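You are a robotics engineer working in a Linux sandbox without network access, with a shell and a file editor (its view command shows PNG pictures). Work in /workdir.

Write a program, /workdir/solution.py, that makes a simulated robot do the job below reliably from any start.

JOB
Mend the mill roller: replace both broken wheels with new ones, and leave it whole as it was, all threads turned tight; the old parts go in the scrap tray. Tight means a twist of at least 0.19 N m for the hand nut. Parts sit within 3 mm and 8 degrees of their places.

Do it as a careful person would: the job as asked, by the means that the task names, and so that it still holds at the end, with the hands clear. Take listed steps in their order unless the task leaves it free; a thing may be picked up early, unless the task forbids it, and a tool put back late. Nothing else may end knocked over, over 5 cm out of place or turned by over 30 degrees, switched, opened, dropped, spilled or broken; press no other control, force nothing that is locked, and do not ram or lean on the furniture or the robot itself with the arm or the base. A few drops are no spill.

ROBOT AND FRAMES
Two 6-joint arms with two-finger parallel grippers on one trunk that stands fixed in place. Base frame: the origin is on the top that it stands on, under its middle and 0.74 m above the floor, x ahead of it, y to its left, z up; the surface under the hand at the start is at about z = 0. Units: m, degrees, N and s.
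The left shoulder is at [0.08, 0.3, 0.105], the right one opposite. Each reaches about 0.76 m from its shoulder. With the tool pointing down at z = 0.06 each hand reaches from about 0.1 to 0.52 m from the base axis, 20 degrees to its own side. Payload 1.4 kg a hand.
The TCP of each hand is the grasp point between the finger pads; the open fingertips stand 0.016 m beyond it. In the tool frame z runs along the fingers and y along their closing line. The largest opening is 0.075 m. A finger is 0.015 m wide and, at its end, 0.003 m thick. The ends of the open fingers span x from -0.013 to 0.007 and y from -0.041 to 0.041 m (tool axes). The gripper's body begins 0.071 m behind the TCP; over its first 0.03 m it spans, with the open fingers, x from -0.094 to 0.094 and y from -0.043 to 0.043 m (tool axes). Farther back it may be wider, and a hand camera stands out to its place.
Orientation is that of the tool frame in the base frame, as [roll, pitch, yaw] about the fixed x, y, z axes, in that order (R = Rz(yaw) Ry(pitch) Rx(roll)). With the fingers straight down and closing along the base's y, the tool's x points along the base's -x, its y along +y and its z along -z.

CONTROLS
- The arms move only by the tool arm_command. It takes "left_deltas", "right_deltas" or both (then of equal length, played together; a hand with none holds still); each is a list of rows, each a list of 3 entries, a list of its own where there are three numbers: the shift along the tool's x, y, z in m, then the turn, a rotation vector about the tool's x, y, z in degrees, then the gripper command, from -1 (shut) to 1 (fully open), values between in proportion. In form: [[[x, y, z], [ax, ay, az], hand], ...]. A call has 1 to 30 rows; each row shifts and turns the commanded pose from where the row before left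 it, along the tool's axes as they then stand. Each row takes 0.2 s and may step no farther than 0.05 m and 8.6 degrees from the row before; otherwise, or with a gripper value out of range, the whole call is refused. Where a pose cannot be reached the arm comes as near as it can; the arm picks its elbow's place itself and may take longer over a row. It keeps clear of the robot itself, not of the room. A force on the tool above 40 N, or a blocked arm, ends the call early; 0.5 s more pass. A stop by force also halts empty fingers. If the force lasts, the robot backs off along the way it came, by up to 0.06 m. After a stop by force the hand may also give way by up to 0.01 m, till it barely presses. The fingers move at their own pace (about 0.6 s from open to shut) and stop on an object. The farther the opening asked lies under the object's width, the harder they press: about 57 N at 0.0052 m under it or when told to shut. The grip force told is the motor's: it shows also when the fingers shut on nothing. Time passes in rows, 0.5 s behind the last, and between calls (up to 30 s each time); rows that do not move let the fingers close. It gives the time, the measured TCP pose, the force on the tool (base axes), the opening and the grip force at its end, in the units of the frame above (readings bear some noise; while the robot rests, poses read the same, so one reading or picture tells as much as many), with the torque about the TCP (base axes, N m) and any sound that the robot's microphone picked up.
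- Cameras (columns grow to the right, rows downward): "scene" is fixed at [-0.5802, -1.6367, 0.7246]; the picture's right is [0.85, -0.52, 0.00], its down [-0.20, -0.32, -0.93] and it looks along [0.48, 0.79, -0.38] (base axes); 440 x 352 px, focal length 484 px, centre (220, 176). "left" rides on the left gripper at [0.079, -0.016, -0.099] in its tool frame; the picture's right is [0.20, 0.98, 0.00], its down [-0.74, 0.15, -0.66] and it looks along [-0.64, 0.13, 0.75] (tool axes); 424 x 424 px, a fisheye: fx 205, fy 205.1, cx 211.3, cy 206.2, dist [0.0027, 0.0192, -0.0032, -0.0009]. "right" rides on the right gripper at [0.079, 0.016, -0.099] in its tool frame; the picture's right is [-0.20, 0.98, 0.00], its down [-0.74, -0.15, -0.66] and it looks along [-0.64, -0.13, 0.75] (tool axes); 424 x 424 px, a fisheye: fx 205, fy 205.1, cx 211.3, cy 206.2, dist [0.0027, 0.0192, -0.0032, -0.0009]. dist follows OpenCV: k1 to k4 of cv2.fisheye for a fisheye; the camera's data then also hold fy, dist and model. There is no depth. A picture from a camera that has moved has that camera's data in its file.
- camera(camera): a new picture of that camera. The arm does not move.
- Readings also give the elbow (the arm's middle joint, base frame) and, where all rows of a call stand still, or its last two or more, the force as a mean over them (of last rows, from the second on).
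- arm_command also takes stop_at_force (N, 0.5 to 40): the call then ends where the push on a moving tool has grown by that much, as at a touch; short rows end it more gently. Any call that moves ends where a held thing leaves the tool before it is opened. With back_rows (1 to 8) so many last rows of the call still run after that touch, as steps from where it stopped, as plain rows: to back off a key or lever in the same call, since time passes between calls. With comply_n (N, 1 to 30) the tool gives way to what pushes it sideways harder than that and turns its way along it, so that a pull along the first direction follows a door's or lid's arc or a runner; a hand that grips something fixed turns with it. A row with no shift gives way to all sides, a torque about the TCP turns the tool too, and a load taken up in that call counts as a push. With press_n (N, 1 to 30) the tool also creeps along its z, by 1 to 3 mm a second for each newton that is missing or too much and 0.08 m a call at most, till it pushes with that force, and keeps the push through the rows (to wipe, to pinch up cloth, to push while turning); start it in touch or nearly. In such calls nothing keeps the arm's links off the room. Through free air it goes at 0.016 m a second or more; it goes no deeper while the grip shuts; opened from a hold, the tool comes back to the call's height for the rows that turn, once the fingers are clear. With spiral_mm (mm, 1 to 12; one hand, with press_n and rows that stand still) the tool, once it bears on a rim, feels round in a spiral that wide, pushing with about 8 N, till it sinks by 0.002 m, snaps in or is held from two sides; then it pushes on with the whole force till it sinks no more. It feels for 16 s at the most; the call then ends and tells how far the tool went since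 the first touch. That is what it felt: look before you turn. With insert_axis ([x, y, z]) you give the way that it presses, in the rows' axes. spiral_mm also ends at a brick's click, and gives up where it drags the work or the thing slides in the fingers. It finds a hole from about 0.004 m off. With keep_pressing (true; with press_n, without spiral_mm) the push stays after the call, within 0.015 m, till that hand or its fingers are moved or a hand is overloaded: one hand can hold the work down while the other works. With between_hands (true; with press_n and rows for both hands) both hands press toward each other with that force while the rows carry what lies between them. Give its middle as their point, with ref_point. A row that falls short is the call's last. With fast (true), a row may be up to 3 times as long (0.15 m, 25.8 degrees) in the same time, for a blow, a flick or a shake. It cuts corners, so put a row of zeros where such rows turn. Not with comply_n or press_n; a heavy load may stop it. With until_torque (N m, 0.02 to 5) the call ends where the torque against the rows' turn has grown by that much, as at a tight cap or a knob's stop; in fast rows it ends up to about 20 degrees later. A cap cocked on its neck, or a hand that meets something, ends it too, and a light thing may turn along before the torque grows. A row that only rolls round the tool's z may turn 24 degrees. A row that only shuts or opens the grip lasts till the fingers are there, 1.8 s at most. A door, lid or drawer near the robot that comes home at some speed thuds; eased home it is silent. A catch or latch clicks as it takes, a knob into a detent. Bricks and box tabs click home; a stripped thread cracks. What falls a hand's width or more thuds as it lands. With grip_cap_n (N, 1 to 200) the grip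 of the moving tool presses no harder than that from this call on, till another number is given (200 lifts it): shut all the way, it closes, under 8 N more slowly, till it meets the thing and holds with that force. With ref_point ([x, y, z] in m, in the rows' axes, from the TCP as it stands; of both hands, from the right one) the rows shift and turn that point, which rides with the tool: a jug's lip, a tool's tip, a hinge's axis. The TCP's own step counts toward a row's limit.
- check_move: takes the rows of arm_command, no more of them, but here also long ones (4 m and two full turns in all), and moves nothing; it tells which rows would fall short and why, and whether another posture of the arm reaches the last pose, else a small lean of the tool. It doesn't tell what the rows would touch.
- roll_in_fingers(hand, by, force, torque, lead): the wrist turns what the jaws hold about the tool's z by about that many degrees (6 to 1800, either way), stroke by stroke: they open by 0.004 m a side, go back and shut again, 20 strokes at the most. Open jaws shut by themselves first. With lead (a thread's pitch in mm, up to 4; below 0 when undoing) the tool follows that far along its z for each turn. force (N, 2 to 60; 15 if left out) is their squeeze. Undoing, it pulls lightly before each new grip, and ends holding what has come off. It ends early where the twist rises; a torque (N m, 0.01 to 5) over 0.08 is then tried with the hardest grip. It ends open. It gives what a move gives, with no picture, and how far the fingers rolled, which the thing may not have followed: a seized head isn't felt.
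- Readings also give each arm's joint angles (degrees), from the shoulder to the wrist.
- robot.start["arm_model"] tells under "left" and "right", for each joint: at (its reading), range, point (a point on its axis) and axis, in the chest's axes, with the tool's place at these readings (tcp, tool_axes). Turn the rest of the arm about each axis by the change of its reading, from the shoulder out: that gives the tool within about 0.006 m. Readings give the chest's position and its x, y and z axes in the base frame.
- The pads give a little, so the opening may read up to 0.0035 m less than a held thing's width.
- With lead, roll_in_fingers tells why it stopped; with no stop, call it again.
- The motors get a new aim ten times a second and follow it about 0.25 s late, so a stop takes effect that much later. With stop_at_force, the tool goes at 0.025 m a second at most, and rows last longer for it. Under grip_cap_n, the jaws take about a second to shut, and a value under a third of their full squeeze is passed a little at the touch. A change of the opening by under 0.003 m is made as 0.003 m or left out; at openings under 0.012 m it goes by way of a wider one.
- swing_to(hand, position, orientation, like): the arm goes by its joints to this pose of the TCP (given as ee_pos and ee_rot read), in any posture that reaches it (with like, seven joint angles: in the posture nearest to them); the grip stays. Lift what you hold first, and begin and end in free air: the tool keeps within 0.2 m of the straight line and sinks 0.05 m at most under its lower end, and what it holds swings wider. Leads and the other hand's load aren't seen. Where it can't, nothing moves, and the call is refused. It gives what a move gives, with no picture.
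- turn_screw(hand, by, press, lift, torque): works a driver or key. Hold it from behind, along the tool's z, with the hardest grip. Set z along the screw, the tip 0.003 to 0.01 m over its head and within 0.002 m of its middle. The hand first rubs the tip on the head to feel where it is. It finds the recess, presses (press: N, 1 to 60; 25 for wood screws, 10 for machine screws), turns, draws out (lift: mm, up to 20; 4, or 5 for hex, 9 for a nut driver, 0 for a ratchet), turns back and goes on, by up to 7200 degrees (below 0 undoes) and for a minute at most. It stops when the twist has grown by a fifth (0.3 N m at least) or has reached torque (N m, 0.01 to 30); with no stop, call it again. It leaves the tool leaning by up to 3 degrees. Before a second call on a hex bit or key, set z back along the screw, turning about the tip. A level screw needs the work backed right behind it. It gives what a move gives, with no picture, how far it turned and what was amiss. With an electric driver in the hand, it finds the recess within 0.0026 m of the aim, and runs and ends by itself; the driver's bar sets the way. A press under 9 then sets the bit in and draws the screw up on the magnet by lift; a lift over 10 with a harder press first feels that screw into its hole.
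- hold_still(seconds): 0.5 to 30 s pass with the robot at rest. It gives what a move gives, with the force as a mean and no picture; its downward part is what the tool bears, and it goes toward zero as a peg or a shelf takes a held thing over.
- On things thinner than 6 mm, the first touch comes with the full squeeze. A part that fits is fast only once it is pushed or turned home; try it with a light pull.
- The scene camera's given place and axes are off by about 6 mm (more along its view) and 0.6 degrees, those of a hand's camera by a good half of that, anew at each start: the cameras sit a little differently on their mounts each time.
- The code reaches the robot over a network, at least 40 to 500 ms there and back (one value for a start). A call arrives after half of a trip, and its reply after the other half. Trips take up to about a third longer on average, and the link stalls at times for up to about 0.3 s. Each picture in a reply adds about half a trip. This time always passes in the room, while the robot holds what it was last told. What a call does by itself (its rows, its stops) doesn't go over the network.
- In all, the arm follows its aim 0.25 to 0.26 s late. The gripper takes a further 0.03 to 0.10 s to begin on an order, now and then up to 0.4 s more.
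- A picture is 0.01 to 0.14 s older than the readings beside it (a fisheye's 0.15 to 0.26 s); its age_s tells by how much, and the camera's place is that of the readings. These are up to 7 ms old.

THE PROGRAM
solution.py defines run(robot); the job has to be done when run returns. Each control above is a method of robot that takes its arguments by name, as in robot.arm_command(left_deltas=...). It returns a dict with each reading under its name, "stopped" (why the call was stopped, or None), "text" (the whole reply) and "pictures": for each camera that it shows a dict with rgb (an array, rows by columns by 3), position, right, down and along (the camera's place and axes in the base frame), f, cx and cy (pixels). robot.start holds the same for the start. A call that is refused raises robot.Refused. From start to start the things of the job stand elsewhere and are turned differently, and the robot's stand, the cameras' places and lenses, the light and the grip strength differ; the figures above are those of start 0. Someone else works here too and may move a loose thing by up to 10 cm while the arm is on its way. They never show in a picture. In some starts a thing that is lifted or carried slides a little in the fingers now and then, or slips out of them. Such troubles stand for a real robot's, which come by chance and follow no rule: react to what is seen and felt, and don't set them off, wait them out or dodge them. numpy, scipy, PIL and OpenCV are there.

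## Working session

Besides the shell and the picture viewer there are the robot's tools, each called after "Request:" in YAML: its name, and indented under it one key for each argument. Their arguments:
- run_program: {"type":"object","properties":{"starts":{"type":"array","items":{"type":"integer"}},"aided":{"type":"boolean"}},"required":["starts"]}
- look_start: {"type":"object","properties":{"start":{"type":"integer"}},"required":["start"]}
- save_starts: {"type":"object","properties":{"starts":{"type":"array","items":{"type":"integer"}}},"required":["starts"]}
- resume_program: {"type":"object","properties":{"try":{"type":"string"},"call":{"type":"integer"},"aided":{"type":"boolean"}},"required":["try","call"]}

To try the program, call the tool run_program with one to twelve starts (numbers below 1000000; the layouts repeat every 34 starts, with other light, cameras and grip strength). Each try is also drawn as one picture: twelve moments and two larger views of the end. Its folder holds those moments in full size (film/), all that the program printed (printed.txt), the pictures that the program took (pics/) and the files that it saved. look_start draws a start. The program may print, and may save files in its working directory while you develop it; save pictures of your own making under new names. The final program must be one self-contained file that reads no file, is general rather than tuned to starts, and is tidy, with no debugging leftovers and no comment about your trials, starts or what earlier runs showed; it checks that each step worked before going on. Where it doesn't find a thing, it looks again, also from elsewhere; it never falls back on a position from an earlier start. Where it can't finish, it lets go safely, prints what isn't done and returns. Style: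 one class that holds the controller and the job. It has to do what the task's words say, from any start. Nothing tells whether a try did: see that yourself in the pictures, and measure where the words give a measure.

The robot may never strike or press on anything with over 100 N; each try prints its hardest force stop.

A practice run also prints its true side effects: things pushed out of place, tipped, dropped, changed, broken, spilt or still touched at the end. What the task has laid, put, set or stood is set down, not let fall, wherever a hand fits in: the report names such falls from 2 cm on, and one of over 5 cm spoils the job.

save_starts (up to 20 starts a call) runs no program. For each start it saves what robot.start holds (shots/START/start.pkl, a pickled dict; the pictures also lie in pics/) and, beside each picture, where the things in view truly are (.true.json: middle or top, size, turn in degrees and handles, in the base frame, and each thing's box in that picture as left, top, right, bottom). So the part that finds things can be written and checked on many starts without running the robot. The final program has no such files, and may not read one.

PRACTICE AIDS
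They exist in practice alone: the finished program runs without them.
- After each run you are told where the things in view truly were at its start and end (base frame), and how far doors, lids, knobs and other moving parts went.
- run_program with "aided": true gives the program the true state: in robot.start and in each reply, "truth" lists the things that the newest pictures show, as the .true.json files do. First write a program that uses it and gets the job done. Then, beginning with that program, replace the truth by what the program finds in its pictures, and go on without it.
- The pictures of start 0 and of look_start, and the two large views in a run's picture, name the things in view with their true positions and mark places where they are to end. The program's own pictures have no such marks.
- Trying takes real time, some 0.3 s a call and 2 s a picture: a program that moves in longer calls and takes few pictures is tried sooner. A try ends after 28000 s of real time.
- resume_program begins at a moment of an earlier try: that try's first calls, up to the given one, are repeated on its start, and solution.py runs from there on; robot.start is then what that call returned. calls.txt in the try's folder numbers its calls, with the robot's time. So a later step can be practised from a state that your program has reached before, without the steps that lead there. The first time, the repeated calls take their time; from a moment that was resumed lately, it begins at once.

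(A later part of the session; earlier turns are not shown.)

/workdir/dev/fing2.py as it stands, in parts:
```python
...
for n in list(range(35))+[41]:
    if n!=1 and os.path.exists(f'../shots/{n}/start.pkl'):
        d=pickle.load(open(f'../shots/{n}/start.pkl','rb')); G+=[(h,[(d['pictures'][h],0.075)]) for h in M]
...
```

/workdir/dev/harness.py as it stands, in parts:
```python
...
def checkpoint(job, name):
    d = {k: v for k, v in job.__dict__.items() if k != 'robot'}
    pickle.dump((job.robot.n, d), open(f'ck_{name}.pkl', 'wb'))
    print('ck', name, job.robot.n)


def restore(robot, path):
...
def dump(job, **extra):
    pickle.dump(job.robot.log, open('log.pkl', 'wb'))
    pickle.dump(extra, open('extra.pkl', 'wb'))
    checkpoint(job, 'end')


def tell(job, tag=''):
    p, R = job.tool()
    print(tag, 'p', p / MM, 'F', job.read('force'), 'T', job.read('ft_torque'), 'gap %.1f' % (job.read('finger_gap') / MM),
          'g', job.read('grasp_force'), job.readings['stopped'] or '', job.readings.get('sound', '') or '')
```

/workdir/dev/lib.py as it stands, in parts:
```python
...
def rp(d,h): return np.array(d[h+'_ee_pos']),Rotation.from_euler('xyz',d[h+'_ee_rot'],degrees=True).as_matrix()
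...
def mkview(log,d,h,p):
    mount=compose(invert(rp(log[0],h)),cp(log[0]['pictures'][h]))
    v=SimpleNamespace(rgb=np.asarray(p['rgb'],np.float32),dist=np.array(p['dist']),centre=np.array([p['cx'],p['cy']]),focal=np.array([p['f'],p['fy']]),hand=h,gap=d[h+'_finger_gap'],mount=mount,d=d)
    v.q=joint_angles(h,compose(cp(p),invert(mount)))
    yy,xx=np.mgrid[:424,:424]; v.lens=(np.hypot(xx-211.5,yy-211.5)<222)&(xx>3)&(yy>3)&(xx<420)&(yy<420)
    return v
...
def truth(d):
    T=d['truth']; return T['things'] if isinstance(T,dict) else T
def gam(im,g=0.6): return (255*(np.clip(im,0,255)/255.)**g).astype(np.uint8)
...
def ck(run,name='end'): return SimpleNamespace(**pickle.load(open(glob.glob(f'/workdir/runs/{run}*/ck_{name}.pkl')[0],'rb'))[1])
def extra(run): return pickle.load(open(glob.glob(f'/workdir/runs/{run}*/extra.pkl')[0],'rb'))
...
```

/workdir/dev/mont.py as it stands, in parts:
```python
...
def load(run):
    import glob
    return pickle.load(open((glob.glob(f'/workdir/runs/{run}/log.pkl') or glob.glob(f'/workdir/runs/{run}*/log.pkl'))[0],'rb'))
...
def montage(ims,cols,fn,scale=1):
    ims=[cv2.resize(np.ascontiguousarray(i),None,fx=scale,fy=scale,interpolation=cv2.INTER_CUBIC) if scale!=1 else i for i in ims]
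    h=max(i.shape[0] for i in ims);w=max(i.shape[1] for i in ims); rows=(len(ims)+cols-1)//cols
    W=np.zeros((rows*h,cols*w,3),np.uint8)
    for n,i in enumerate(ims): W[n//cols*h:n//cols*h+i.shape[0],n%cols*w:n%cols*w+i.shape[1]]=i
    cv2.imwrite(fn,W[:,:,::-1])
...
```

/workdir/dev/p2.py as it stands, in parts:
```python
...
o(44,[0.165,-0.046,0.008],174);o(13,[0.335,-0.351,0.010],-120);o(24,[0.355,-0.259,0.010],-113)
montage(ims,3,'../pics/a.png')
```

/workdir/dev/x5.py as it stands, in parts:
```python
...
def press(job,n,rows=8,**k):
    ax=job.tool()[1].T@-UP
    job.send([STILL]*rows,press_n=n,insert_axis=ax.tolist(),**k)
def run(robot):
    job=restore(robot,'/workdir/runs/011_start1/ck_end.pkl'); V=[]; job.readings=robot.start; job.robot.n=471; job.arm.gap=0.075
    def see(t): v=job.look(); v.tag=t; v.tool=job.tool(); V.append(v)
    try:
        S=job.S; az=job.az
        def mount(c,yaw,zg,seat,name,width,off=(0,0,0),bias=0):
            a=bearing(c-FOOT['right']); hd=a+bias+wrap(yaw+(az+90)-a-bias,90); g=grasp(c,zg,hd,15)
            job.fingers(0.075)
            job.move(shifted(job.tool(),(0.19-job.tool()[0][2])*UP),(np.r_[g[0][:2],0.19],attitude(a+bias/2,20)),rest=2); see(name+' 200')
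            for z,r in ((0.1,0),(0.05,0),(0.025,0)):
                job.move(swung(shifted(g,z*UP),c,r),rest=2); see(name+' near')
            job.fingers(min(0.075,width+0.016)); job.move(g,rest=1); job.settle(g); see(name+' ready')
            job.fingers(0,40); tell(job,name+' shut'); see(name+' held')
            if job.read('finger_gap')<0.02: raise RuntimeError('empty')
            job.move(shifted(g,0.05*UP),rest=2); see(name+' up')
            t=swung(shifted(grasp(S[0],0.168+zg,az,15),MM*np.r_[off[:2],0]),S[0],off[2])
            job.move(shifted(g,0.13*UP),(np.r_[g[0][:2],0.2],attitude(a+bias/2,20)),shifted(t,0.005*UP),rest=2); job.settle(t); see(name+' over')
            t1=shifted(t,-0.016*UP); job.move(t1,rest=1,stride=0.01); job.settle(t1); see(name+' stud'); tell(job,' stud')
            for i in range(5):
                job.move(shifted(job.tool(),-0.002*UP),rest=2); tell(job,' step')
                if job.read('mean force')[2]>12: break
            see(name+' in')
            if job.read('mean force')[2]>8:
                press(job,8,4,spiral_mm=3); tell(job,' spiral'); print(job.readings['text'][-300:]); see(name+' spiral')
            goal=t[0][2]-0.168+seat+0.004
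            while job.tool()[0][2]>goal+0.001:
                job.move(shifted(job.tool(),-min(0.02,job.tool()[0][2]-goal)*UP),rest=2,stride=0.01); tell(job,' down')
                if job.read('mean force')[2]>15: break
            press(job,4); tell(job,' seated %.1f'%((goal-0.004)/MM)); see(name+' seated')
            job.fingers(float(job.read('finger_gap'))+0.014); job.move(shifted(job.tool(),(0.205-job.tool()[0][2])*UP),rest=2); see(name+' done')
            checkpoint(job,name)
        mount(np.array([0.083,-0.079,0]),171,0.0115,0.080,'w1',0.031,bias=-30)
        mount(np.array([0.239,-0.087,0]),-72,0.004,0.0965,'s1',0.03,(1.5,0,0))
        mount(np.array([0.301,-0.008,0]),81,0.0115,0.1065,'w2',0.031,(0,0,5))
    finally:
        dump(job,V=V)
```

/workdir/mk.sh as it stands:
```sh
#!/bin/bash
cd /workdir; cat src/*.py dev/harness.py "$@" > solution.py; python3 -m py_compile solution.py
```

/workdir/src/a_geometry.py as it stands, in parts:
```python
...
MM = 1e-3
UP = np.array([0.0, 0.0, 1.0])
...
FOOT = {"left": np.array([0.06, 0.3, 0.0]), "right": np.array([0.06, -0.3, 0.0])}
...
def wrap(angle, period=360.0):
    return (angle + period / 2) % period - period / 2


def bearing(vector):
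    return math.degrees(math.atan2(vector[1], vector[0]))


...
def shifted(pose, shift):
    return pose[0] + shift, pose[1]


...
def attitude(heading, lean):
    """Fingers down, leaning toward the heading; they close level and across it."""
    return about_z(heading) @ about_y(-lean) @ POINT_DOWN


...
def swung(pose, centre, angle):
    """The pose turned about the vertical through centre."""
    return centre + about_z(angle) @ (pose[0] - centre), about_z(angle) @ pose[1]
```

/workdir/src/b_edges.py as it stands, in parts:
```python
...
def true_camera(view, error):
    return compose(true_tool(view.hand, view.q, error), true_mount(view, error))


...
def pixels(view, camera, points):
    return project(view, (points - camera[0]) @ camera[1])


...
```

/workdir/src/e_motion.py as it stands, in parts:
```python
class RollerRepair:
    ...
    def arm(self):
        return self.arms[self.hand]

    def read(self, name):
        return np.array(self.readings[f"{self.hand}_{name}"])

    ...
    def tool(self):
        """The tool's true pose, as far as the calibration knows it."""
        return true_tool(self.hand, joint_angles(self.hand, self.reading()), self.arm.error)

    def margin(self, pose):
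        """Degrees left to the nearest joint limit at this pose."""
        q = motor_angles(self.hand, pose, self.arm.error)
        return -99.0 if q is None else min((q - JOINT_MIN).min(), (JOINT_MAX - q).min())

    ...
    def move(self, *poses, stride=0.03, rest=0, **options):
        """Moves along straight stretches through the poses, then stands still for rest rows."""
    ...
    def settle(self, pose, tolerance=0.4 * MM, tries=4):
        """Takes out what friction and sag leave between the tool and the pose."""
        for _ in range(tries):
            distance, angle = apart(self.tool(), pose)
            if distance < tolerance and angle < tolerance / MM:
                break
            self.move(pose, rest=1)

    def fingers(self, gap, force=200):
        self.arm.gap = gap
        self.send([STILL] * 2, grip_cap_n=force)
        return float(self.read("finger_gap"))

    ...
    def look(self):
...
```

Request:
resume_program:
  try: "012_start1"
  call: 471
  aided: true

```text
start 1: the program ran to its end; ended at 923 s after 135 calls; force stops 0; side effects: none; picture: runs/013_start1/film.png
truly, at the start (base frame, m): crusher wheel middle [0.225, -0.2, 0.034], turned -90.0 degrees; crusher wheel middle [0.225, -0.2, 0.061], turned -90.0 degrees; crusher wheel middle [0.165, -0.046, 0.009], turned 174.0 degrees; crusher wheel middle [0.301, -0.008, 0.009], turned 81.0 degrees; drive gear middle [0.225, -0.2, 0.141], turned -90.0 degrees; hand nut middle [0.223, -0.2, 0.163], turned -90.0 degrees; broken wheel middle [0.225, -0.2, 0.088], turned -90.0 degrees; broken wheel middle [0.225, -0.2, 0.115], turned -90.0 degrees; apple mill hopper middle [0.5, 0.24, 0.072], turned -82.0 degrees; leaflet middle [0.406, -0.566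, 0.133], turned -86.0 degrees; scrap tray middle [0.19, -0.5, 0.015], turned -90.0 degrees
truly, at the end (base frame, m): crusher wheel middle [0.225, -0.2, 0.035], turned -90.0 degrees; crusher wheel middle [0.225, -0.2, 0.061], turned -90.0 degrees; crusher wheel middle [0.225, -0.2, 0.088], turned 180.0 degrees; crusher wheel middle [0.225, -0.2, 0.115], turned 91.0 degrees; spacer middle [0.355, -0.259, 0.005], turned -113.0 degrees; drive gear middle [0.335, -0.351, 0.008], turned -120.0 degrees; hand nut middle [0.279, -0.345, 0.014], turned 170.0 degrees; broken wheel middle [0.19, -0.463, 0.013], turned -173.0 degrees; broken wheel middle [0.191, -0.536, 0.013], turned 178.0 degrees; apple mill hopper middle [0.5, 0.24, 0.072], turned -82.0 degrees; scrap tray middle [0.19, -0.5, 0.015], turned -90.0 degrees; leaflet middle [0.45, -0.571, 0.133], turned -96.0 degrees
 0.05  0.  ] gap 30.5 g 32.8  
ck w1 516
s1 shut p [235.54 -90.26  19.34] F [ 0.6 -0.4 -0.1] T [ 0.   -0.02  0.02] gap 28.4 g 37.0  
 stud p [ 222.72 -202.33  171.61] F [-0.2 -0.4  1.2] T [0.   0.   0.02] gap 28.4 g 36.9  
 step p [ 222.22 -201.96  169.49] F [1.1 0.1 1.3] T [0.01 0.02 0.02] gap 28.4 g 36.7  
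 step p [ 222.71 -202.39  167.58] F [1.  0.6 1.6] T [-0.01  0.03  0.02] gap 28.4 g 37.1  
 step p [ 221.9  -202.71  165.67] F [1.6 1.9 2.3] T [-0.02  0.03 -0.01] gap 28.4 g 37.2  
 step p [ 222.19 -202.25  163.44] F [0.5 0.5 1.9] T [-0.04  0.04 -0.04] gap 28.4 g 37.1  
 step p [ 222.28 -202.57  161.34] F [0.8 1.  0.6] T [-0.02  0.02  0.02] gap 28.4 g 36.7  
 down p [ 221.8  -202.07  141.71] F [1.9 1.1 1.5] T [0.01 0.03 0.03] gap 28.4 g 36.4  
 down p [ 221.82 -202.06  122.34] F [0.7 0.6 2. ] T [-0.01 -0.06  0.01] gap 28.4 g 37.0  
 down p [ 222.11 -202.3   119.33] F [1.6 1.  0.9] T [-0.01  0.09 -0.03] gap 28.4 g 36.9  
 seated 116.0 p [ 221.99 -202.35  116.01] F [ 0.5 -0.8  5.9] T [-0.05  0.06  0.01] gap 28.4 g 37.0  
ck s1 559
w2 shut p [296.25 -10.88  26.59] F [ 2.1  3.1 -0.1] T [-0.04  0.05  0.05] gap 30.4 g 37.1  
 stud p [ 221.67 -202.    178.88] F [1.4 1.  1.2] T [-0.03  0.    0.03] gap 30.4 g 38.0  
 step p [ 221.56 -202.82  176.68] F [1.6 1.  1. ] T [0.   0.05 0.03] gap 30.4 g 36.7  
 step p [ 220.96 -202.55  174.66] F [1.1 0.8 1.4] T [-0.02  0.04  0.  ] gap 30.4 g 37.4  
 step p [ 221.64 -202.68  173.24] F [1.1 1.1 1.9] T [ 0.01  0.04 -0.03] gap 30.4 g 37.5  
 step p [ 221.43 -202.39  172.32] F [0.8 0.2 6.7] T [0.04 0.02 0.  ] gap 30.4 g 37.2  
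 step p [ 221.62 -203.    172.02] F [-0.8  0.9 12.6] T [-0.03  0.03 -0.03] gap 30.4 g 36.5  
 spiral p [ 221.71 -201.69  163.96] F [-0.4 -0.4  1.1] T [0.01 0.04 0.  ] gap 30.4 g 36.9 stopped in row 4 (right hand): it sank and bears again, or is held from two sides; the commanded pose is now the measured one 
0]
the right tool went since the first touch: [0.0006, 0.0005, -0.0085]
chest position: [-0.0, 0.0001, 0.1049]
chest axes: [[1.0, 0.0, 0.0], [0.0, 1.0, 0.0], [0.0, 0.0, 1.0]]
stopped in row 4 (right hand): it sank and bears again, or is held from two sides; the commanded pose is now the measured one
 down p [ 221.54 -202.06  144.86] F [ 1.  -0.8  2.9] T [ 0.03  0.08 -0.05] gap 30.4 g 32.8  
 down p [ 221.21 -201.97  136.62] F [ 1.9 -0.2  1.8] T [ 0.01  0.08 -0.05] gap 30.4 g 32.4  
 seated 133.5 p [ 221.79 -202.61  134.61] F [0.7 1.1 3.3] T [ 0.01 -0.05 -0.05] gap 30.4 g 33.0  
ck w2 606
ck end 606
```

```bash
cd /workdir && python3 - <<'E'
s=open('dev/x5.py').read()
s=s.replace("job=restore(robot,'/workdir/runs/011_start1/ck_end.pkl'); V=[]; job.readings=robot.start; job.robot.n=471; job.arm.gap=0.075","job=restore(robot,'/workdir/runs/013_start1/ck_end.pkl'); V=[]")
i=s.index("        mount(np.array([0.083"); j=s.index("    finally")
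s=s[:i].replace("tell(job,' step')","").replace("; tell(job,' down')","")+'''        mount(np.array([0.355,-0.259,0]),-113,0.004,0.123,'s2',0.03)
        # nut first out of the way of the gear's grasp
        mount(np.array([0.335,-0.351,0]),-120,0.004,0.133,'g',0.056,bias=10)
        c=np.array([0.2786,-0.3473,0]); a=bearing(c-FOOT['right']); hd=a+wrap(80-a,72); print(a,hd)
        g=(c+[0,0,0.0205],attitude(hd,15)); job.fingers(0.066)
        job.move(shifted(g,0.18*UP),shifted(g,0.05*UP),rest=2); see('nut near'); job.move(g,rest=1); job.settle(g); job.fingers(0,40); tell(job,'nut shut'); see('nut held')
        G=lambda phi,z: swung((S[0]+[0,0,z+0.0205],attitude(az,15)),S[0],phi)
        job.move(shifted(g,0.18*UP),G(45,0.172),rest=2); job.settle(G(45,0.17)); see('nut over')
        job.move(G(45,0.161),rest=1); job.settle(G(45,0.161)); tell(job,'above'); checkpoint(job,'above')
        press(job,4); tell(job,'touch'); print((job.tool()[0][2]-0.0205)/MM); see('nut touch')
        for i in range(3):
            t=job.tool(); job.move(*[shifted(swung(t,S[0],-a),-0.0007*UP) for a in (7.5,15,22.5,30)],rest=2); tell(job,'turn')
            job.move(shifted(job.tool(),0.003*UP),rest=2); tell(job,' pull'); 
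            job.move(shifted(job.tool(),-0.001*UP),rest=2); press(job,4); tell(job,' touch')
        see('nut turned')
'''+s[j:]
open('dev/x6.py','w').write(s)
E
./mk.sh dev/x1.py dev/x6.py
```

```text
(no output)
```

Request:
resume_program:
  try: "013_start1"
  call: 606
  aided: true

```text
start 1: the program ran to its end; ended at 1078 s after 117 calls; force stops 0; side effects: am knob is still touched; picture: runs/014_start1/film.png
truly, at the start (base frame, m): crusher wheel middle [0.225, -0.2, 0.034], turned -90.0 degrees; crusher wheel middle [0.225, -0.2, 0.061], turned -90.0 degrees; crusher wheel middle [0.165, -0.046, 0.009], turned 174.0 degrees; crusher wheel middle [0.301, -0.008, 0.009], turned 81.0 degrees; drive gear middle [0.225, -0.2, 0.141], turned -90.0 degrees; hand nut middle [0.223, -0.2, 0.163], turned -90.0 degrees; broken wheel middle [0.225, -0.2, 0.088], turned -90.0 degrees; broken wheel middle [0.225, -0.2, 0.115], turned -90.0 degrees; apple mill hopper middle [0.5, 0.24, 0.072], turned -82.0 degrees; leaflet middle [0.406, -0.566, 0.133], turned -86.0 degrees; scrap tray middle [0.19, -0.5, 0.015], turned -90.0 degrees
truly, at the end (base frame, m): crusher wheel middle [0.225, -0.2, 0.034], turned -90.0 degrees; crusher wheel middle [0.225, -0.2, 0.061], turned -90.0 degrees; crusher wheel middle [0.225, -0.2, 0.088], turned 180.0 degrees; crusher wheel middle [0.225, -0.2, 0.115], turned 91.0 degrees; drive gear middle [0.225, -0.2, 0.141], turned -90.0 degrees; hand nut middle [0.226, -0.198, 0.171], turned 149.0 degrees; broken wheel middle [0.19, -0.463, 0.013], turned -173.0 degrees; broken wheel middle [0.191, -0.536, 0.013], turned 178.0 degrees; scrap top [0.19, -0.5, 0.004], turned -90.0 degrees; apple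 mill hopper middle [0.5, 0.24, 0.072], turned -82.0 degrees; scrap tray middle [0.19, -0.5, 0.015], turned -90.0 degrees; leaflet middle [0.45, -0.571, 0.133], turned -96.0 degrees
s2 shut p [ 351.44 -260.35   19.87] F [2.6 0.6 0.7] T [-0.01  0.02 -0.03] gap 28.4 g 36.5  
 stud p [ 221.53 -202.01  171.31] F [1.  0.5 0.8] T [-0.03  0.02 -0.01] gap 28.4 g 36.1  
 seated 142.5 p [ 221.69 -201.34  143.59] F [1.2 0.2 6.9] T [-0.05  0.    0.03] gap 28.4 g 36.0  
ck s2 648
g shut p [ 330.82 -351.27   18.9 ] F [-0.1  0.1  1.1] T [-0.02 -0.01 -0.02] gap 55.2 g 33.1  
 stud p [ 222.11 -202.81  172.11] F [ 0.5 -0.2  0. ] T [ 0.01 -0.02  0.02] gap 55.2 g 33.0  
 seated 152.5 p [ 222.81 -201.51  152.14] F [1.2 1.  3.8] T [ 0.02  0.08 -0.03] gap 55.2 g 33.0  
ck g 690
-12.209266180051475 8.00000000000001
nut shut p [ 280.03 -346.8    21.03] F [ 3.5 -1.  -0.1] T [0.04 0.01 0.04] gap 47.2 g 33.3  
above p [ 225.12 -199.95  181.19] F [-1.3 -0.7 -2.8] T [-0.01 -0.02  0.03] gap 47.2 g 33.2  
ck above 708
touch p [ 226.2  -198.12  178.62] F [2.  0.1 4.5] T [0.04 0.26 0.01] gap 47.2 g 33.3  
158.1242022335178
turn p [ 227.08 -199.27  178.46] F [0. 2. 3.] T [-0.1  -0.1   0.11] gap 47.2 g 33.6  
 pull p [ 227.09 -198.96  178.76] F [-2.7  0.2 -3.7] T [-0.11 -0.27  0.05] gap 47.2 g 33.7  
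 touch p [ 226.98 -198.87  178.45] F [0.1 0.  4.4] T [-0.06 -0.01  0.05] gap 47.2 g 33.2  
turn p [ 227.45 -200.15  178.15] F [0.3 2.4 7.9] T [-0.28  0.01  0.05] gap 47.2 g 33.2  
 pull p [ 227.36 -199.63  178.45] F [-1.6 -1.9 -0.2] T [ 0.09 -0.04  0.05] gap 47.2 g 33.3  
 touch p [ 227.45 -200.15  178.14] F [-0.8  2.   7.5] T [-0.21 -0.08  0.04] gap 47.2 g 32.9  
turn p [ 227.17 -200.66  177.86] F [-1.2 -1.9  5.7] T [ 0.19 -0.09  0.03] gap 47.2 g 33.0  
 pull p [ 227.1  -200.55  178.27] F [-1.4 -1.9 -2.2] T [ 0.27 -0.06  0.03] gap 47.2 g 33.3  
 touch p [ 226.99 -200.55  178.07] F [-1.4  0.6  3.9] T [-0.13  0.06  0.04] gap 47.2 g 32.7  
ck end 723
```

```bash
cd /workdir && cat > dev/x7.py <<'E'
def run(robot):
    job=restore(robot,'/workdir/runs/014_start1/ck_end.pkl'); V=[]
    def see(t): v=job.look(); v.tag=t; v.tool=job.tool(); V.append(v)
    try:
        S=job.S; az=job.az; z=0.1575
        job.move(shifted(job.tool(),0.001*UP)); job.fingers(0.062)
        def G(phi,z): return swung((S[0]+[0,0,z+0.0195],attitude(az,15)),S[0],phi)
        phi=-45
        for i in range(25):
            top=phi+144
            if top>70: top-=72
            job.move(*[G(a,z) for a in np.linspace(phi,top,20)[1:]],rest=1); job.settle(G(top,z),0.8*MM,1)
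            g=job.fingers(0,30); t0=job.tool(); n=19 if top>50 else 10; span=144 if top>50 else 72
            st=job.move(*[shifted(swung(t0,S[0],-a),-a/360*0.0015*UP) for a in np.linspace(0,span,n+1)[1:]],until_torque=0.2)
            t1=job.tool(); done=-wrap(bearing(t1[1][:,0])-bearing(t0[1][:,0])); z-=done/360*0.0015; phi=wrap(bearing(-t1[1][:,0])-az)
            tell(job,'%d from %.0f by %.1f z %.1f'%(i,top,done,z/MM))
            if st: break
            job.fingers(0.062)
        see('stopped'); checkpoint(job,'stop')
        job.fingers(0,200)
        for i in range(30):
            job.move(swung(job.tool(),S[0],-3),rest=2); print('%.1f'%wrap(bearing(-job.tool()[1][:,0])-az),job.read('ft_torque'),job.read('mean force'),job.read('finger_gap'),[l for l in job.readings['text'].split('\n') if 'sound' in l or 'heard' in l or 'crack' in l])
            if job.margin(job.tool())<1: break
    finally:
        dump(job,V=V)
E
./mk.sh dev/x1.py dev/x7.py
```

```text
(no output)
```

Request:
resume_program:
  try: "014_start1"
  call: 723
  aided: true

```text
start 1: the program ran to its end; ended at 1415 s after 148 calls; force stops 0; side effects: am knob is still touched; picture: runs/015_start1/film.png
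truly, at the start (base frame, m): crusher wheel middle [0.225, -0.2, 0.034], turned -90.0 degrees; crusher wheel middle [0.225, -0.2, 0.061], turned -90.0 degrees; crusher wheel middle [0.165, -0.046, 0.009], turned 174.0 degrees; crusher wheel middle [0.301, -0.008, 0.009], turned 81.0 degrees; drive gear middle [0.225, -0.2, 0.141], turned -90.0 degrees; hand nut middle [0.223, -0.2, 0.163], turned -90.0 degrees; broken wheel middle [0.225, -0.2, 0.088], turned -90.0 degrees; broken wheel middle [0.225, -0.2, 0.115], turned -90.0 degrees; apple mill hopper middle [0.5, 0.24, 0.072], turned -82.0 degrees; leaflet middle [0.406, -0.566, 0.133], turned -86.0 degrees; scrap tray middle [0.19, -0.5, 0.015], turned -90.0 degrees
truly, at the end (base frame, m): crusher wheel middle [0.225, -0.2, 0.034], turned -90.0 degrees; crusher wheel middle [0.225, -0.2, 0.061], turned -90.0 degrees; crusher wheel middle [0.225, -0.2, 0.088], turned 180.0 degrees; crusher wheel middle [0.225, -0.2, 0.115], turned 91.0 degrees; drive gear middle [0.225, -0.2, 0.141], turned -90.0 degrees; hand nut middle [0.227, -0.199, 0.164], turned 112.0 degrees; broken wheel middle [0.19, -0.463, 0.013], turned -173.0 degrees; broken wheel middle [0.191, -0.536, 0.013], turned 178.0 degrees; scrap top [0.19, -0.5, 0.004], turned -90.0 degrees; apple mill hopper middle [0.5, 0.24, 0.072], turned -82.0 degrees; scrap tray middle [0.19, -0.5, 0.015], turned -90.0 degrees; leaflet middle [0.45, -0.571, 0.133], turned -96.0 degrees
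5  1.5] T [-0.06  0.06  0.09] gap 47.4 g 26.6  
13 from 39 by 71.3 z 153.3 p [ 224.31 -199.64  173.12] F [ 0.1 -1.  -0.1] T [-0.07  0.04  0.08] gap 47.4 g 26.8  
14 from 40 by 71.3 z 153.1 p [ 224.39 -200.17  172.6 ] F [-0.7  0.6  1.9] T [-0.3   0.02  0.11] gap 47.4 g 26.4  
15 from 41 by 71.0 z 152.8 p [ 225.   -199.69  172.9 ] F [-1.2 -1.5 -0.2] T [ 0.02 -0.1   0.05] gap 47.4 g 26.7  
16 from 41 by 71.6 z 152.5 p [ 224.5  -199.72  172.5 ] F [-0.8 -0.6 -0.3] T [-0.01 -0.01  0.05] gap 47.4 g 26.7  
17 from 42 by 71.6 z 152.2 p [ 224.58 -199.73  171.39] F [2.4 0.8 1.9] T [0.05 0.09 0.01] gap 47.3 g 26.5  
18 from 43 by 71.6 z 151.9 p [ 224.37 -199.43  171.18] F [ 2.2 -2.5 -0.5] T [0.46 0.12 0.08] gap 47.4 g 26.6  
19 from 44 by 71.7 z 151.6 p [ 225.87 -199.58  170.57] F [-1.2 -1.9 -0.3] T [0.08 0.06 0.1 ] gap 47.3 g 26.3  
20 from 44 by 71.2 z 151.3 p [ 225.73 -200.52  170.56] F [-1.6  1.4 -0.5] T [-0.39 -0.06  0.08] gap 47.3 g 26.9  
21 from 46 by 71.5 z 151.0 p [ 224.86 -199.92  170.97] F [ 3.2 -1.  -0.3] T [0.31 0.1  0.09] gap 47.4 g 26.4  
22 from 47 by 71.5 z 150.7 p [ 226.05 -200.48  169.66] F [-2.   3.  -0.1] T [-0.52 -0.16  0.07] gap 47.3 g 26.7  
23 from 47 by 71.2 z 150.4 p [ 225.01 -200.47  170.54] F [0.3 0.7 0. ] T [-0.2  -0.08  0.03] gap 47.4 g 25.9  
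24 from 48 by 71.1 z 150.1 p [ 224.1  -200.29  169.33] F [-1.1 -0.1  0.5] T [-0.06 -0.1   0.12] gap 47.4 g 26.1  
ck stop 850
-25.5 [-0.3  -0.05  0.03] [-1.47  1.34  0.06] 0.047 []
-28.6 [-0.56  0.03  0.01] [1.89 1.62 0.85] 0.047 []
-31.6 [-0.04 -0.12  0.1 ] [-0.96 -0.52  0.  ] 0.047 []
-34.8 [ 0.04 -0.12  0.06] [-0.53  0.08  0.31] 0.047 []
-37.5 [-0.16  0.    0.1 ] [-0.43  0.92  0.32] 0.047 []
-40.9 [-0.06 -0.13  0.07] [-0.43 -0.5   0.14] 0.047 []
-43.6 [-0.58  0.17  0.09] [0.78 1.25 1.45] 0.047 []
-46.8 [-0.09 -0.07  0.09] [-1.15 -1.65  0.19] 0.047 []
-49.3 [-0.19  0.1   0.08] [0.98 1.01 2.05] 0.047 []
-52.6 [-0.22  0.08  0.09] [0.36 0.32 0.79] 0.047 []
-56.1 [ 0.58 -0.44  0.08] [-2.79 -2.79 -0.04] 0.047 []
-58.5 [-0.33  0.09  0.09] [-0.86  1.71  0.44] 0.047 []
-62.0 [ 0.36 -0.27 -0.04] [-2.89 -3.21  0.15] 0.047 []
-64.4 [-0.41  0.37  0.07] [ 0.   -0.25 -0.21] 0.047 []
-67.9 [ 0.1  -0.02  0.08] [-1.08 -1.22  0.02] 0.047 []
-70.5 [-0.58  0.43  0.1 ] [ 0.41  1.79 -0.1 ] 0.047 []
-73.9 [ 0.62 -0.6   0.08] [-1.55 -2.32 -0.61] 0.047 []
-76.6 [-0.21  0.19  0.03] [1.51 0.42 0.81] 0.047 []
-79.7 [-0.08  0.11  0.06] [1.84 1.22 0.02] 0.047 []
-82.3 [-0.53  0.6   0.07] [3.85 3.1  2.4 ] 0.047 []
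ck end 871
```

```bash
cd /workdir && cut -c1-230 runs/015_start1/printed.txt | head -34
```

```text
0 from 27 by 71.1 z 157.2 p [ 224.21 -199.09  176.25] F [-1.6 -1.2  0.6] T [-0.14  0.01  0.08] gap 47.4 g 26.6  
1 from 28 by 71.3 z 156.9 p [ 224.98 -199.91  176.64] F [-0.6 -0.1  0.1] T [-0.16  0.02  0.09] gap 47.4 g 26.4  
2 from 29 by 71.1 z 156.6 p [ 225.15 -199.75  176.32] F [1.2 1.8 5.4] T [-0.36  0.14  0.07] gap 47.4 g 27.2  
3 from 30 by 71.3 z 156.3 p [ 224.84 -199.84  175.91] F [-0.8  0.3 -0.9] T [-0.38  0.08  0.1 ] gap 47.4 g 26.3  
4 from 31 by 71.2 z 156.0 p [ 224.74 -199.34  176.31] F [-1.  -1.3 -0.6] T [-0.03 -0.07  0.06] gap 47.4 g 26.5  
5 from 31 by 70.9 z 155.7 p [ 224.25 -199.68  174.6 ] F [-0.6  0.3 -0.8] T [-0.36  0.08  0.08] gap 47.4 g 26.3  
6 from 32 by 71.0 z 155.4 p [ 224.69 -199.93  174.87] F [-0.9 -1.1  0.2] T [ 0.05 -0.08  0.08] gap 47.4 g 27.1  
7 from 33 by 71.1 z 155.1 p [ 225.51 -200.65  175.09] F [1.8 4.2 2. ] T [-0.47  0.14  0.06] gap 47.4 g 27.2  
8 from 34 by 71.4 z 154.8 p [ 224.68 -199.77  173.76] F [-1.5 -0.6 -0.6] T [-0.04 -0.15  0.09] gap 47.4 g 26.9  
9 from 35 by 71.1 z 154.5 p [ 224.45 -200.07  174.25] F [-0.5 -0.3 -0.6] T [-0.39  0.03  0.06] gap 47.4 g 26.1  
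10 from 35 by 71.1 z 154.2 p [ 223.28 -198.98  172.84] F [ 1.3 -1.8  0. ] T [0.07 0.03 0.07] gap 47.4 g 25.9  
11 from 37 by 71.3 z 153.9 p [ 224.93 -199.99  174.04] F [-1.3  0.6 -0.2] T [-0.38  0.02  0.03] gap 47.4 g 26.7  
12 from 38 by 71.2 z 153.6 p [ 224.62 -199.75  173.02] F [-0.7 -0.5  1.5] T [-0.06  0.06  0.09] gap 47.4 g 26.6  
13 from 39 by 71.3 z 153.3 p [ 224.31 -199.64  173.12] F [ 0.1 -1.  -0.1] T [-0.07  0.04  0.08] gap 47.4 g 26.8  
14 from 40 by 71.3 z 153.1 p [ 224.39 -200.17  172.6 ] F [-0.7  0.6  1.9] T [-0.3   0.02  0.11] gap 47.4 g 26.4  
15 from 41 by 71.0 z 152.8 p [ 225.   -199.69  172.9 ] F [-1.2 -1.5 -0.2] T [ 0.02 -0.1   0.05] gap 47.4 g 26.7  
16 from 41 by 71.6 z 152.5 p [ 224.5  -199.72  172.5 ] F [-0.8 -0.6 -0.3] T [-0.01 -0.01  0.05] gap 47.4 g 26.7  
17 from 42 by 71.6 z 152.2 p [ 224.58 -199.73  171.39] F [2.4 0.8 1.9] T [0.05 0.09 0.01] gap 47.3 g 26.5  
18 from 43 by 71.6 z 151.9 p [ 224.37 -199.43  171.18] F [ 2.2 -2.5 -0.5] T [0.46 0.12 0.08] gap 47.4 g 26.6  
19 from 44 by 71.7 z 151.6 p [ 225.87 -199.58  170.57] F [-1.2 -1.9 -0.3] T [0.08 0.06 0.1 ] gap 47.3 g 26.3  
20 from 44 by 71.2 z 151.3 p [ 225.73 -200.52  170.56] F [-1.6  1.4 -0.5] T [-0.39 -0.06  0.08] gap 47.3 g 26.9  
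21 from 46 by 71.5 z 151.0 p [ 224.86 -199.92  170.97] F [ 3.2 -1.  -0.3] T [0.31 0.1  0.09] gap 47.4 g 26.4  
22 from 47 by 71.5 z 150.7 p [ 226.05 -200.48  169.66] F [-2.   3.  -0.1] T [-0.52 -0.16  0.07] gap 47.3 g 26.7  
23 from 47 by 71.2 z 150.4 p [ 225.01 -200.47  170.54] F [0.3 0.7 0. ] T [-0.2  -0.08  0.03] gap 47.4 g 25.9  
24 from 48 by 71.1 z 150.1 p [ 224.1  -200.29  169.33] F [-1.1 -0.1  0.5] T [-0.06 -0.1   0.12] gap 47.4 g 26.1  
ck stop 850
-25.5 [-0.3  -0.05  0.03] [-1.47  1.34  0.06] 0.047 []
-28.6 [-0.56  0.03  0.01] [1.89 1.62 0.85] 0.047 []
-31.6 [-0.04 -0.12  0.1 ] [-0.96 -0.52  0.  ] 0.047 []
-34.8 [ 0.04 -0.12  0.06] [-0.53  0.08  0.31] 0.047 []
-37.5 [-0.16  0.    0.1 ] [-0.43  0.92  0.32] 0.047 []
-40.9 [-0.06 -0.13  0.07] [-0.43 -0.5   0.14] 0.047 []
-43.6 [-0.58  0.17  0.09] [0.78 1.25 1.45] 0.047 []
-46.8 [-0.09 -0.07  0.09] [-1.15 -1.65  0.19] 0.047 []
```

```bash
cd /workdir && python3 - <<'E'
s=open('dev/x7.py').read()
s=s.replace("014_start1","015_start1").replace("z=0.1575","z=0.1495").replace("phi=-45","phi=-82.3").replace("if top>70: top-=72","if top>70: top-=72\n            if top>50: top-=0")
s=s.replace("job.move(shifted(job.tool(),0.001*UP)); ","")
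s=s.replace("n=19 if top>50 else 10; span=144 if top>50 else 72","n=10; span=72")
s=s.replace("for i in range(30):","for i in range(24):").replace("S[0],-3)","S[0],-4)").replace("job.read('mean force'),job.read('finger_gap'),","")
open('dev/x7.py','w').write(s)
E
./mk.sh dev/x1.py dev/x7.py
```

```text
(no output)
```

Request:
resume_program:
  try: "015_start1"
  call: 871
  aided: true

```text
start 1: the program ran to its end; ended at 1490 s after 42 calls; force stops 0; side effects: am knob is still touched; picture: runs/016_start1/film.png
truly, at the start (base frame, m): crusher wheel middle [0.225, -0.2, 0.034], turned -90.0 degrees; crusher wheel middle [0.225, -0.2, 0.061], turned -90.0 degrees; crusher wheel middle [0.165, -0.046, 0.009], turned 174.0 degrees; crusher wheel middle [0.301, -0.008, 0.009], turned 81.0 degrees; drive gear middle [0.225, -0.2, 0.141], turned -90.0 degrees; hand nut middle [0.223, -0.2, 0.163], turned -90.0 degrees; broken wheel middle [0.225, -0.2, 0.088], turned -90.0 degrees; broken wheel middle [0.225, -0.2, 0.115], turned -90.0 degrees; apple mill hopper middle [0.5, 0.24, 0.072], turned -82.0 degrees; leaflet middle [0.406, -0.566, 0.133], turned -86.0 degrees; scrap tray middle [0.19, -0.5, 0.015], turned -90.0 degrees
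truly, at the end (base frame, m): crusher wheel middle [0.225, -0.2, 0.034], turned -90.0 degrees; crusher wheel middle [0.225, -0.2, 0.061], turned -90.0 degrees; crusher wheel middle [0.225, -0.2, 0.088], turned 180.0 degrees; crusher wheel middle [0.225, -0.2, 0.115], turned 91.0 degrees; drive gear middle [0.225, -0.2, 0.141], turned -90.0 degrees; hand nut middle [0.224, -0.201, 0.163], turned -50.0 degrees; broken wheel middle [0.19, -0.463, 0.013], turned -173.0 degrees; broken wheel middle [0.191, -0.536, 0.013], turned 178.0 degrees; scrap top [0.19, -0.5, 0.004], turned -90.0 degrees; apple mill hopper middle [0.5, 0.24, 0.072], turned -82.0 degrees; scrap tray middle [0.19, -0.5, 0.015], turned -90.0 degrees; leaflet middle [0.45, -0.571, 0.133], turned -96.0 degrees
0 from 62 by 71.3 z 149.2 p [ 224.71 -200.4   167.96] F [2.5 1.7 0.9] T [-0.24 -0.06  0.08] gap 47.4 g 26.6  
1 from 62 by 70.5 z 148.9 p [ 225.44 -200.51  168.29] F [-0.9 -2.4  0.4] T [ 0.17 -0.02  0.2 ] gap 47.4 g 26.4  
2 from 64 by 8.0 z 148.9 p [ 225.98 -200.    167.71] F [-3.3 -0.4  0.1] T [ 0.09 -0.28 -0.26] gap 47.4 g 27.3 stopped in row 3 (right hand): the torque grew by the amount asked; the commanded pose is now the measured one 
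ck stop 888
54.5 [0.07 0.08 0.22] []
50.9 [0.12 0.23 0.33] []
47.1 [0.   0.1  0.38] []
43.4 [-0.05 -0.32  0.39] []
41.6 [-0.01  0.05  0.75] []
35.8 [-0.03 -0.2   0.43] []
30.6 [-0.03  0.12  0.25] []
27.1 [-0.21  0.    0.35] []
26.0 [-0.16  0.09  0.82] []
24.3 [0.15 0.03 1.23] []
21.5 [0.04 0.07 1.36] []
16.3 [-0.09  0.01  1.2 ] []
10.0 [0.06 0.23 0.77] []
4.4 [0.13 0.13 0.57] []
2.2 [-0.24  0.2   0.83] []
2.1 [0.45 0.73 1.6 ] []
1.6 [-0.16  0.63  2.12] []
-7.2 [0.66 0.58 1.33] []
-10.1 [0.81 0.55 1.5 ] []
-10.7 [0.29 0.68 2.12] []
-26.4 [ 0.02 -0.05  0.02] []
-28.9 [-0.08  0.    0.18] []
-32.6 [-0.18 -0.06  0.26] []
-34.6 [-0.15 -0.01  0.65] []
ck end 913
```

```bash
cd /workdir/dev && python3 - <<'E'
from lib import *
for run,sl in (('009',slice(28,48)),('016',slice(6,43))):
  for d in load(run)[sl]:
    if d['call'][0]!='arm_command': continue
    n=[t for t in truth(d) if t['name']=='hand nut']
    R=rp(d,'right')[1]
    print(d['n'],'%.1f'%bearing(-R[:,0]),n[0]['yaw'] if n else None,d['right_ft_torque'][2],d['right_finger_gap'],d['right_grasp_force'],[k for k in d if 'sound' in k or 'heard' in k])
print(n[0])
E
```

```text
28 0.9 -90.0 0.02 0.062 0.1 []
29 0.6 -90.0 -0.01 0.062 0.2 []
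30 0.9 -90.0 -0.01 0.062 0.0 []
31 0.7 -90.0 -0.01 0.062 0.0 []
33 0.6 -90.0 -0.08 0.0434 55.0 []
35 4.5 -88.0 -0.41 0.0428 52.0 []
36 10.2 -83.0 -0.42 0.0428 51.6 []
37 16.7 -76.0 -0.26 0.0428 51.5 []
38 23.5 -69.0 -0.22 0.0428 51.8 []
39 29.7 -63.0 -0.11 0.0428 51.6 []
40 36.3 -56.0 -0.03 0.0428 51.6 []
41 42.1 -51.0 -0.06 0.0428 51.5 []
42 48.1 -45.0 -0.08 0.0428 50.8 []
43 54.1 -39.0 -0.03 0.0427 50.7 []
44 60.2 -33.0 -0.06 0.0427 51.4 []
45 66.1 -27.0 -0.11 0.0427 50.5 []
46 72.0 -21.0 -0.06 0.0427 51.1 []
877 22.5 40.0 0.08 0.0474 26.6 []
878 22.5 40.0 0.03 0.0624 0.1 []
879 94.0 40.0 -0.01 0.0624 0.1 []
880 94.2 40.0 0.0 0.0624 0.1 []
881 94.4 40.0 0.0 0.0474 26.7 []
882 23.8 -30.0 0.2 0.0474 26.4 []
883 23.1 -30.0 0.03 0.0624 0.1 []
884 95.1 -30.0 -0.05 0.0624 0.1 []
885 95.7 -30.0 -0.01 0.0624 0.0 []
886 96.0 -30.0 -0.04 0.0474 27.2 []
887 88.0 -38.0 -0.26 0.0474 27.3 []
889 88.0 -38.0 -0.21 0.047 53.2 []
890 86.7 -39.0 0.22 0.047 53.3 []
891 83.1 -42.0 0.33 0.047 53.9 []
892 79.3 -46.0 0.38 0.047 53.9 []
893 75.6 -50.0 0.39 0.047 53.3 []
894 73.8 -50.0 0.75 0.047 53.5 []
895 68.0 -50.0 0.43 0.0464 49.4 []
896 62.8 -50.0 0.25 0.0456 45.1 []
897 59.3 -50.0 0.35 0.045 53.7 []
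898 58.2 -50.0 0.82 0.0449 53.4 []
899 56.5 -50.0 1.23 0.045 53.3 []
900 53.7 -50.0 1.36 0.0454 54.9 []
901 48.4 -50.0 1.2 0.0458 54.9 []
902 42.1 -50.0 0.77 0.0454 55.3 []
903 36.5 -50.0 0.57 0.0439 47.7 []
904 34.3 -50.0 0.83 0.0409 54.3 []
905 34.2 -50.0 1.6 0.0409 55.4 []
906 33.7 -50.0 2.12 0.0409 54.9 []
907 24.9 -50.0 1.33 0.0419 55.1 []
908 22.0 -50.0 1.5 0.0422 54.8 []
909 21.4 -50.0 2.12 0.0424 54.8 []
910 5.7 -49.0 0.02 0.0126 55.3 []
911 3.2 -49.0 0.18 0.0122 55.1 []
912 -0.5 -50.0 0.26 0.0124 54.7 []
913 -2.5 -50.0 0.65 0.0124 54.7 []
{'name': 'hand nut', 'centre': [0.224, -0.201, 0.163], 'size': [0.048, 0.046, 0.028], 'yaw': -50.0, 'tilt': 0, 'foot_top_z': [0.149, 0.177]}
```

```bash
cd /workdir/dev && python3 - <<'E'
from lib import *
ims=[]
for n in [i for i in range(35) if i!=7]+[41]:
    d=pickle.load(open(f'../shots/{n}/start.pkl','rb'))
    h='left' if n in (2,14,17) else 'right'
    im=cv2.resize(np.array(d['pictures'][h]['rgb'])[:300],None,fx=0.5,fy=0.5,interpolation=cv2.INTER_AREA); cv2.putText(im,str(n),(2,12),0,0.45,(255,255,0),1); ims.append(im)
montage(ims,7,'../pics/a.png')
E
```

```text
(no output)
```

View /workdir/pics/a.png

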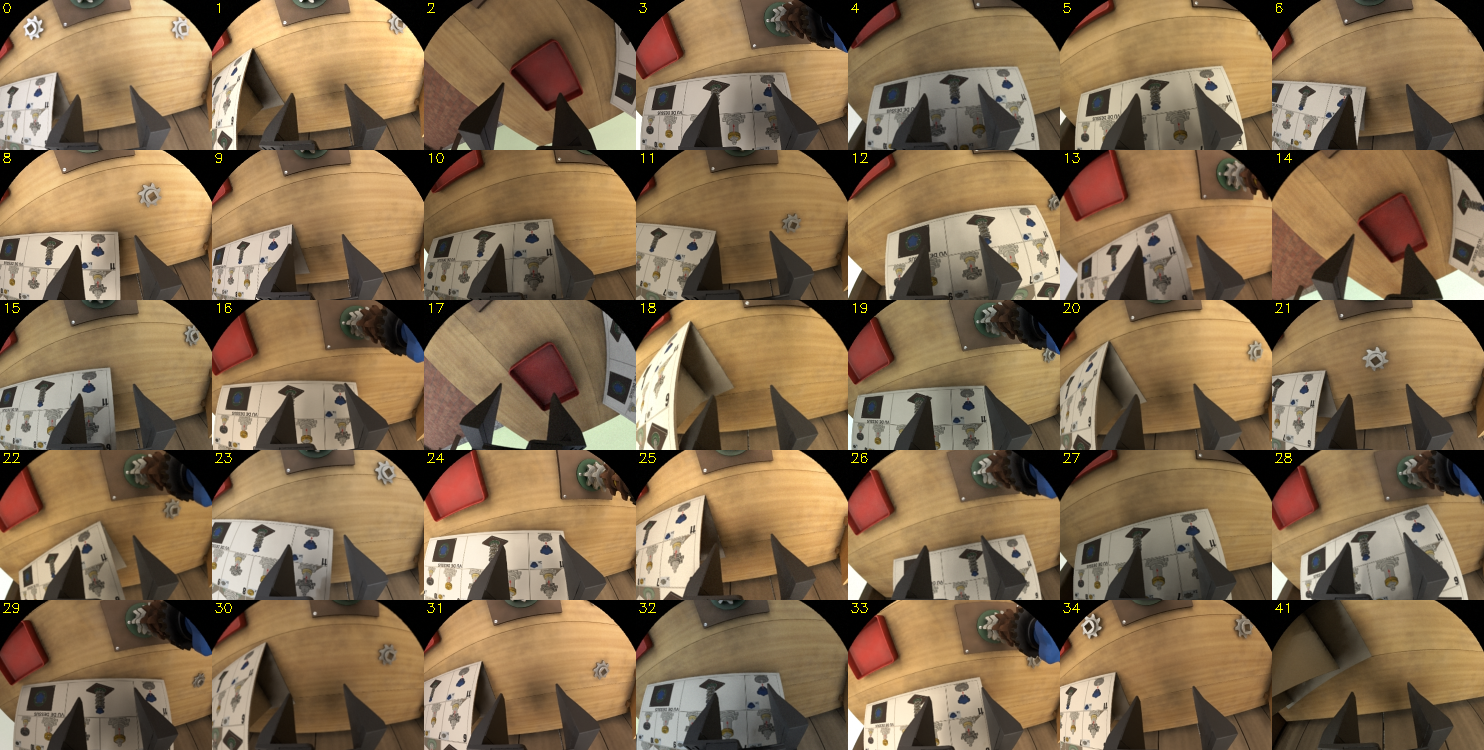

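```bash
cd /workdir/dev && cat > p3.py <<'E'
from lib import *
J=ck('011'); e=J.arms['right'].error
V=[extra('012')['V'][0],extra('011')['V'][0],extra('013')['V'][0],extra('009')['V'][4]]
print([(i,v.tag) for i,v in enumerate(extra('013')['V'])],[(i,v.tag) for i,v in enumerate(extra('014')['V'])])
ims=[]
for v in V[:3]:
    cam=true_camera(v,e)
    a=np.arange(420); P=np.zeros((420,420,3)); P[...,0]=(a[None]-280)*0.001; P[...,2]=(380-a[:,None])*0.001
    uv=pixels(v,cam,P).astype(np.float32); im=gam(cv2.remap(v.rgb,uv[...,0],uv[...,1],cv2.INTER_CUBIC),0.7).copy()
    for k in range(30,420,50): cv2.line(im,(k,0),(k,420),(0,255,255) if k==280 else (0,120,120),1); cv2.line(im,(0,k),(420,k),(0,255,255) if k==380 else (0,120,120),1)
    ims.append(im); print(cam[0])
montage(ims,3,'../pics/a.png')
E
python3 p3.py
```

```text
[(0, 'w1 200'), (1, 'w1 near'), (2, 'w1 near'), (3, 'w1 near'), (4, 'w1 ready'), (5, 'w1 held'), (6, 'w1 up'), (7, 'w1 over'), (8, 'w1 stud'), (9, 'w1 in'), (10, 'w1 seated'), (11, 'w1 done'), (12, 's1 200'), (13, 's1 near'), (14, 's1 near'), (15, 's1 near'), (16, 's1 ready'), (17, 's1 held'), (18, 's1 up'), (19, 's1 over'), (20, 's1 stud'), (21, 's1 in'), (22, 's1 seated'), (23, 's1 done'), (24, 'w2 200'), (25, 'w2 near'), (26, 'w2 near'), (27, 'w2 near'), (28, 'w2 ready'), (29, 'w2 held'), (30, 'w2 up'), (31, 'w2 over'), (32, 'w2 stud'), (33, 'w2 in'), (34, 'w2 spiral'), (35, 'w2 seated'), (36, 'w2 done')] [(0, 's2 200'), (1, 's2 near'), (2, 's2 near'), (3, 's2 near'), (4, 's2 ready'), (5, 's2 held'), (6, 's2 up'), (7, 's2 over'), (8, 's2 stud'), (9, 's2 in'), (10, 's2 seated'), (11, 's2 done'), (12, 'g 200'), (13, 'g near'), (14, 'g near'), (15, 'g near'), (16, 'g ready'), (17, 'g held'), (18, 'g up'), (19, 'g over'), (20, 'g stud'), (21, 'g in'), (22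, 'g seated'), (23, 'g done'), (24, 'nut near'), (25, 'nut held'), (26, 'nut over'), (27, 'nut touch'), (28, 'nut turned')]
[ 0.1016 -0.1476  0.2713]
[ 0.1651 -0.3     0.2747]
[ 0.0234 -0.1796  0.2596]
```

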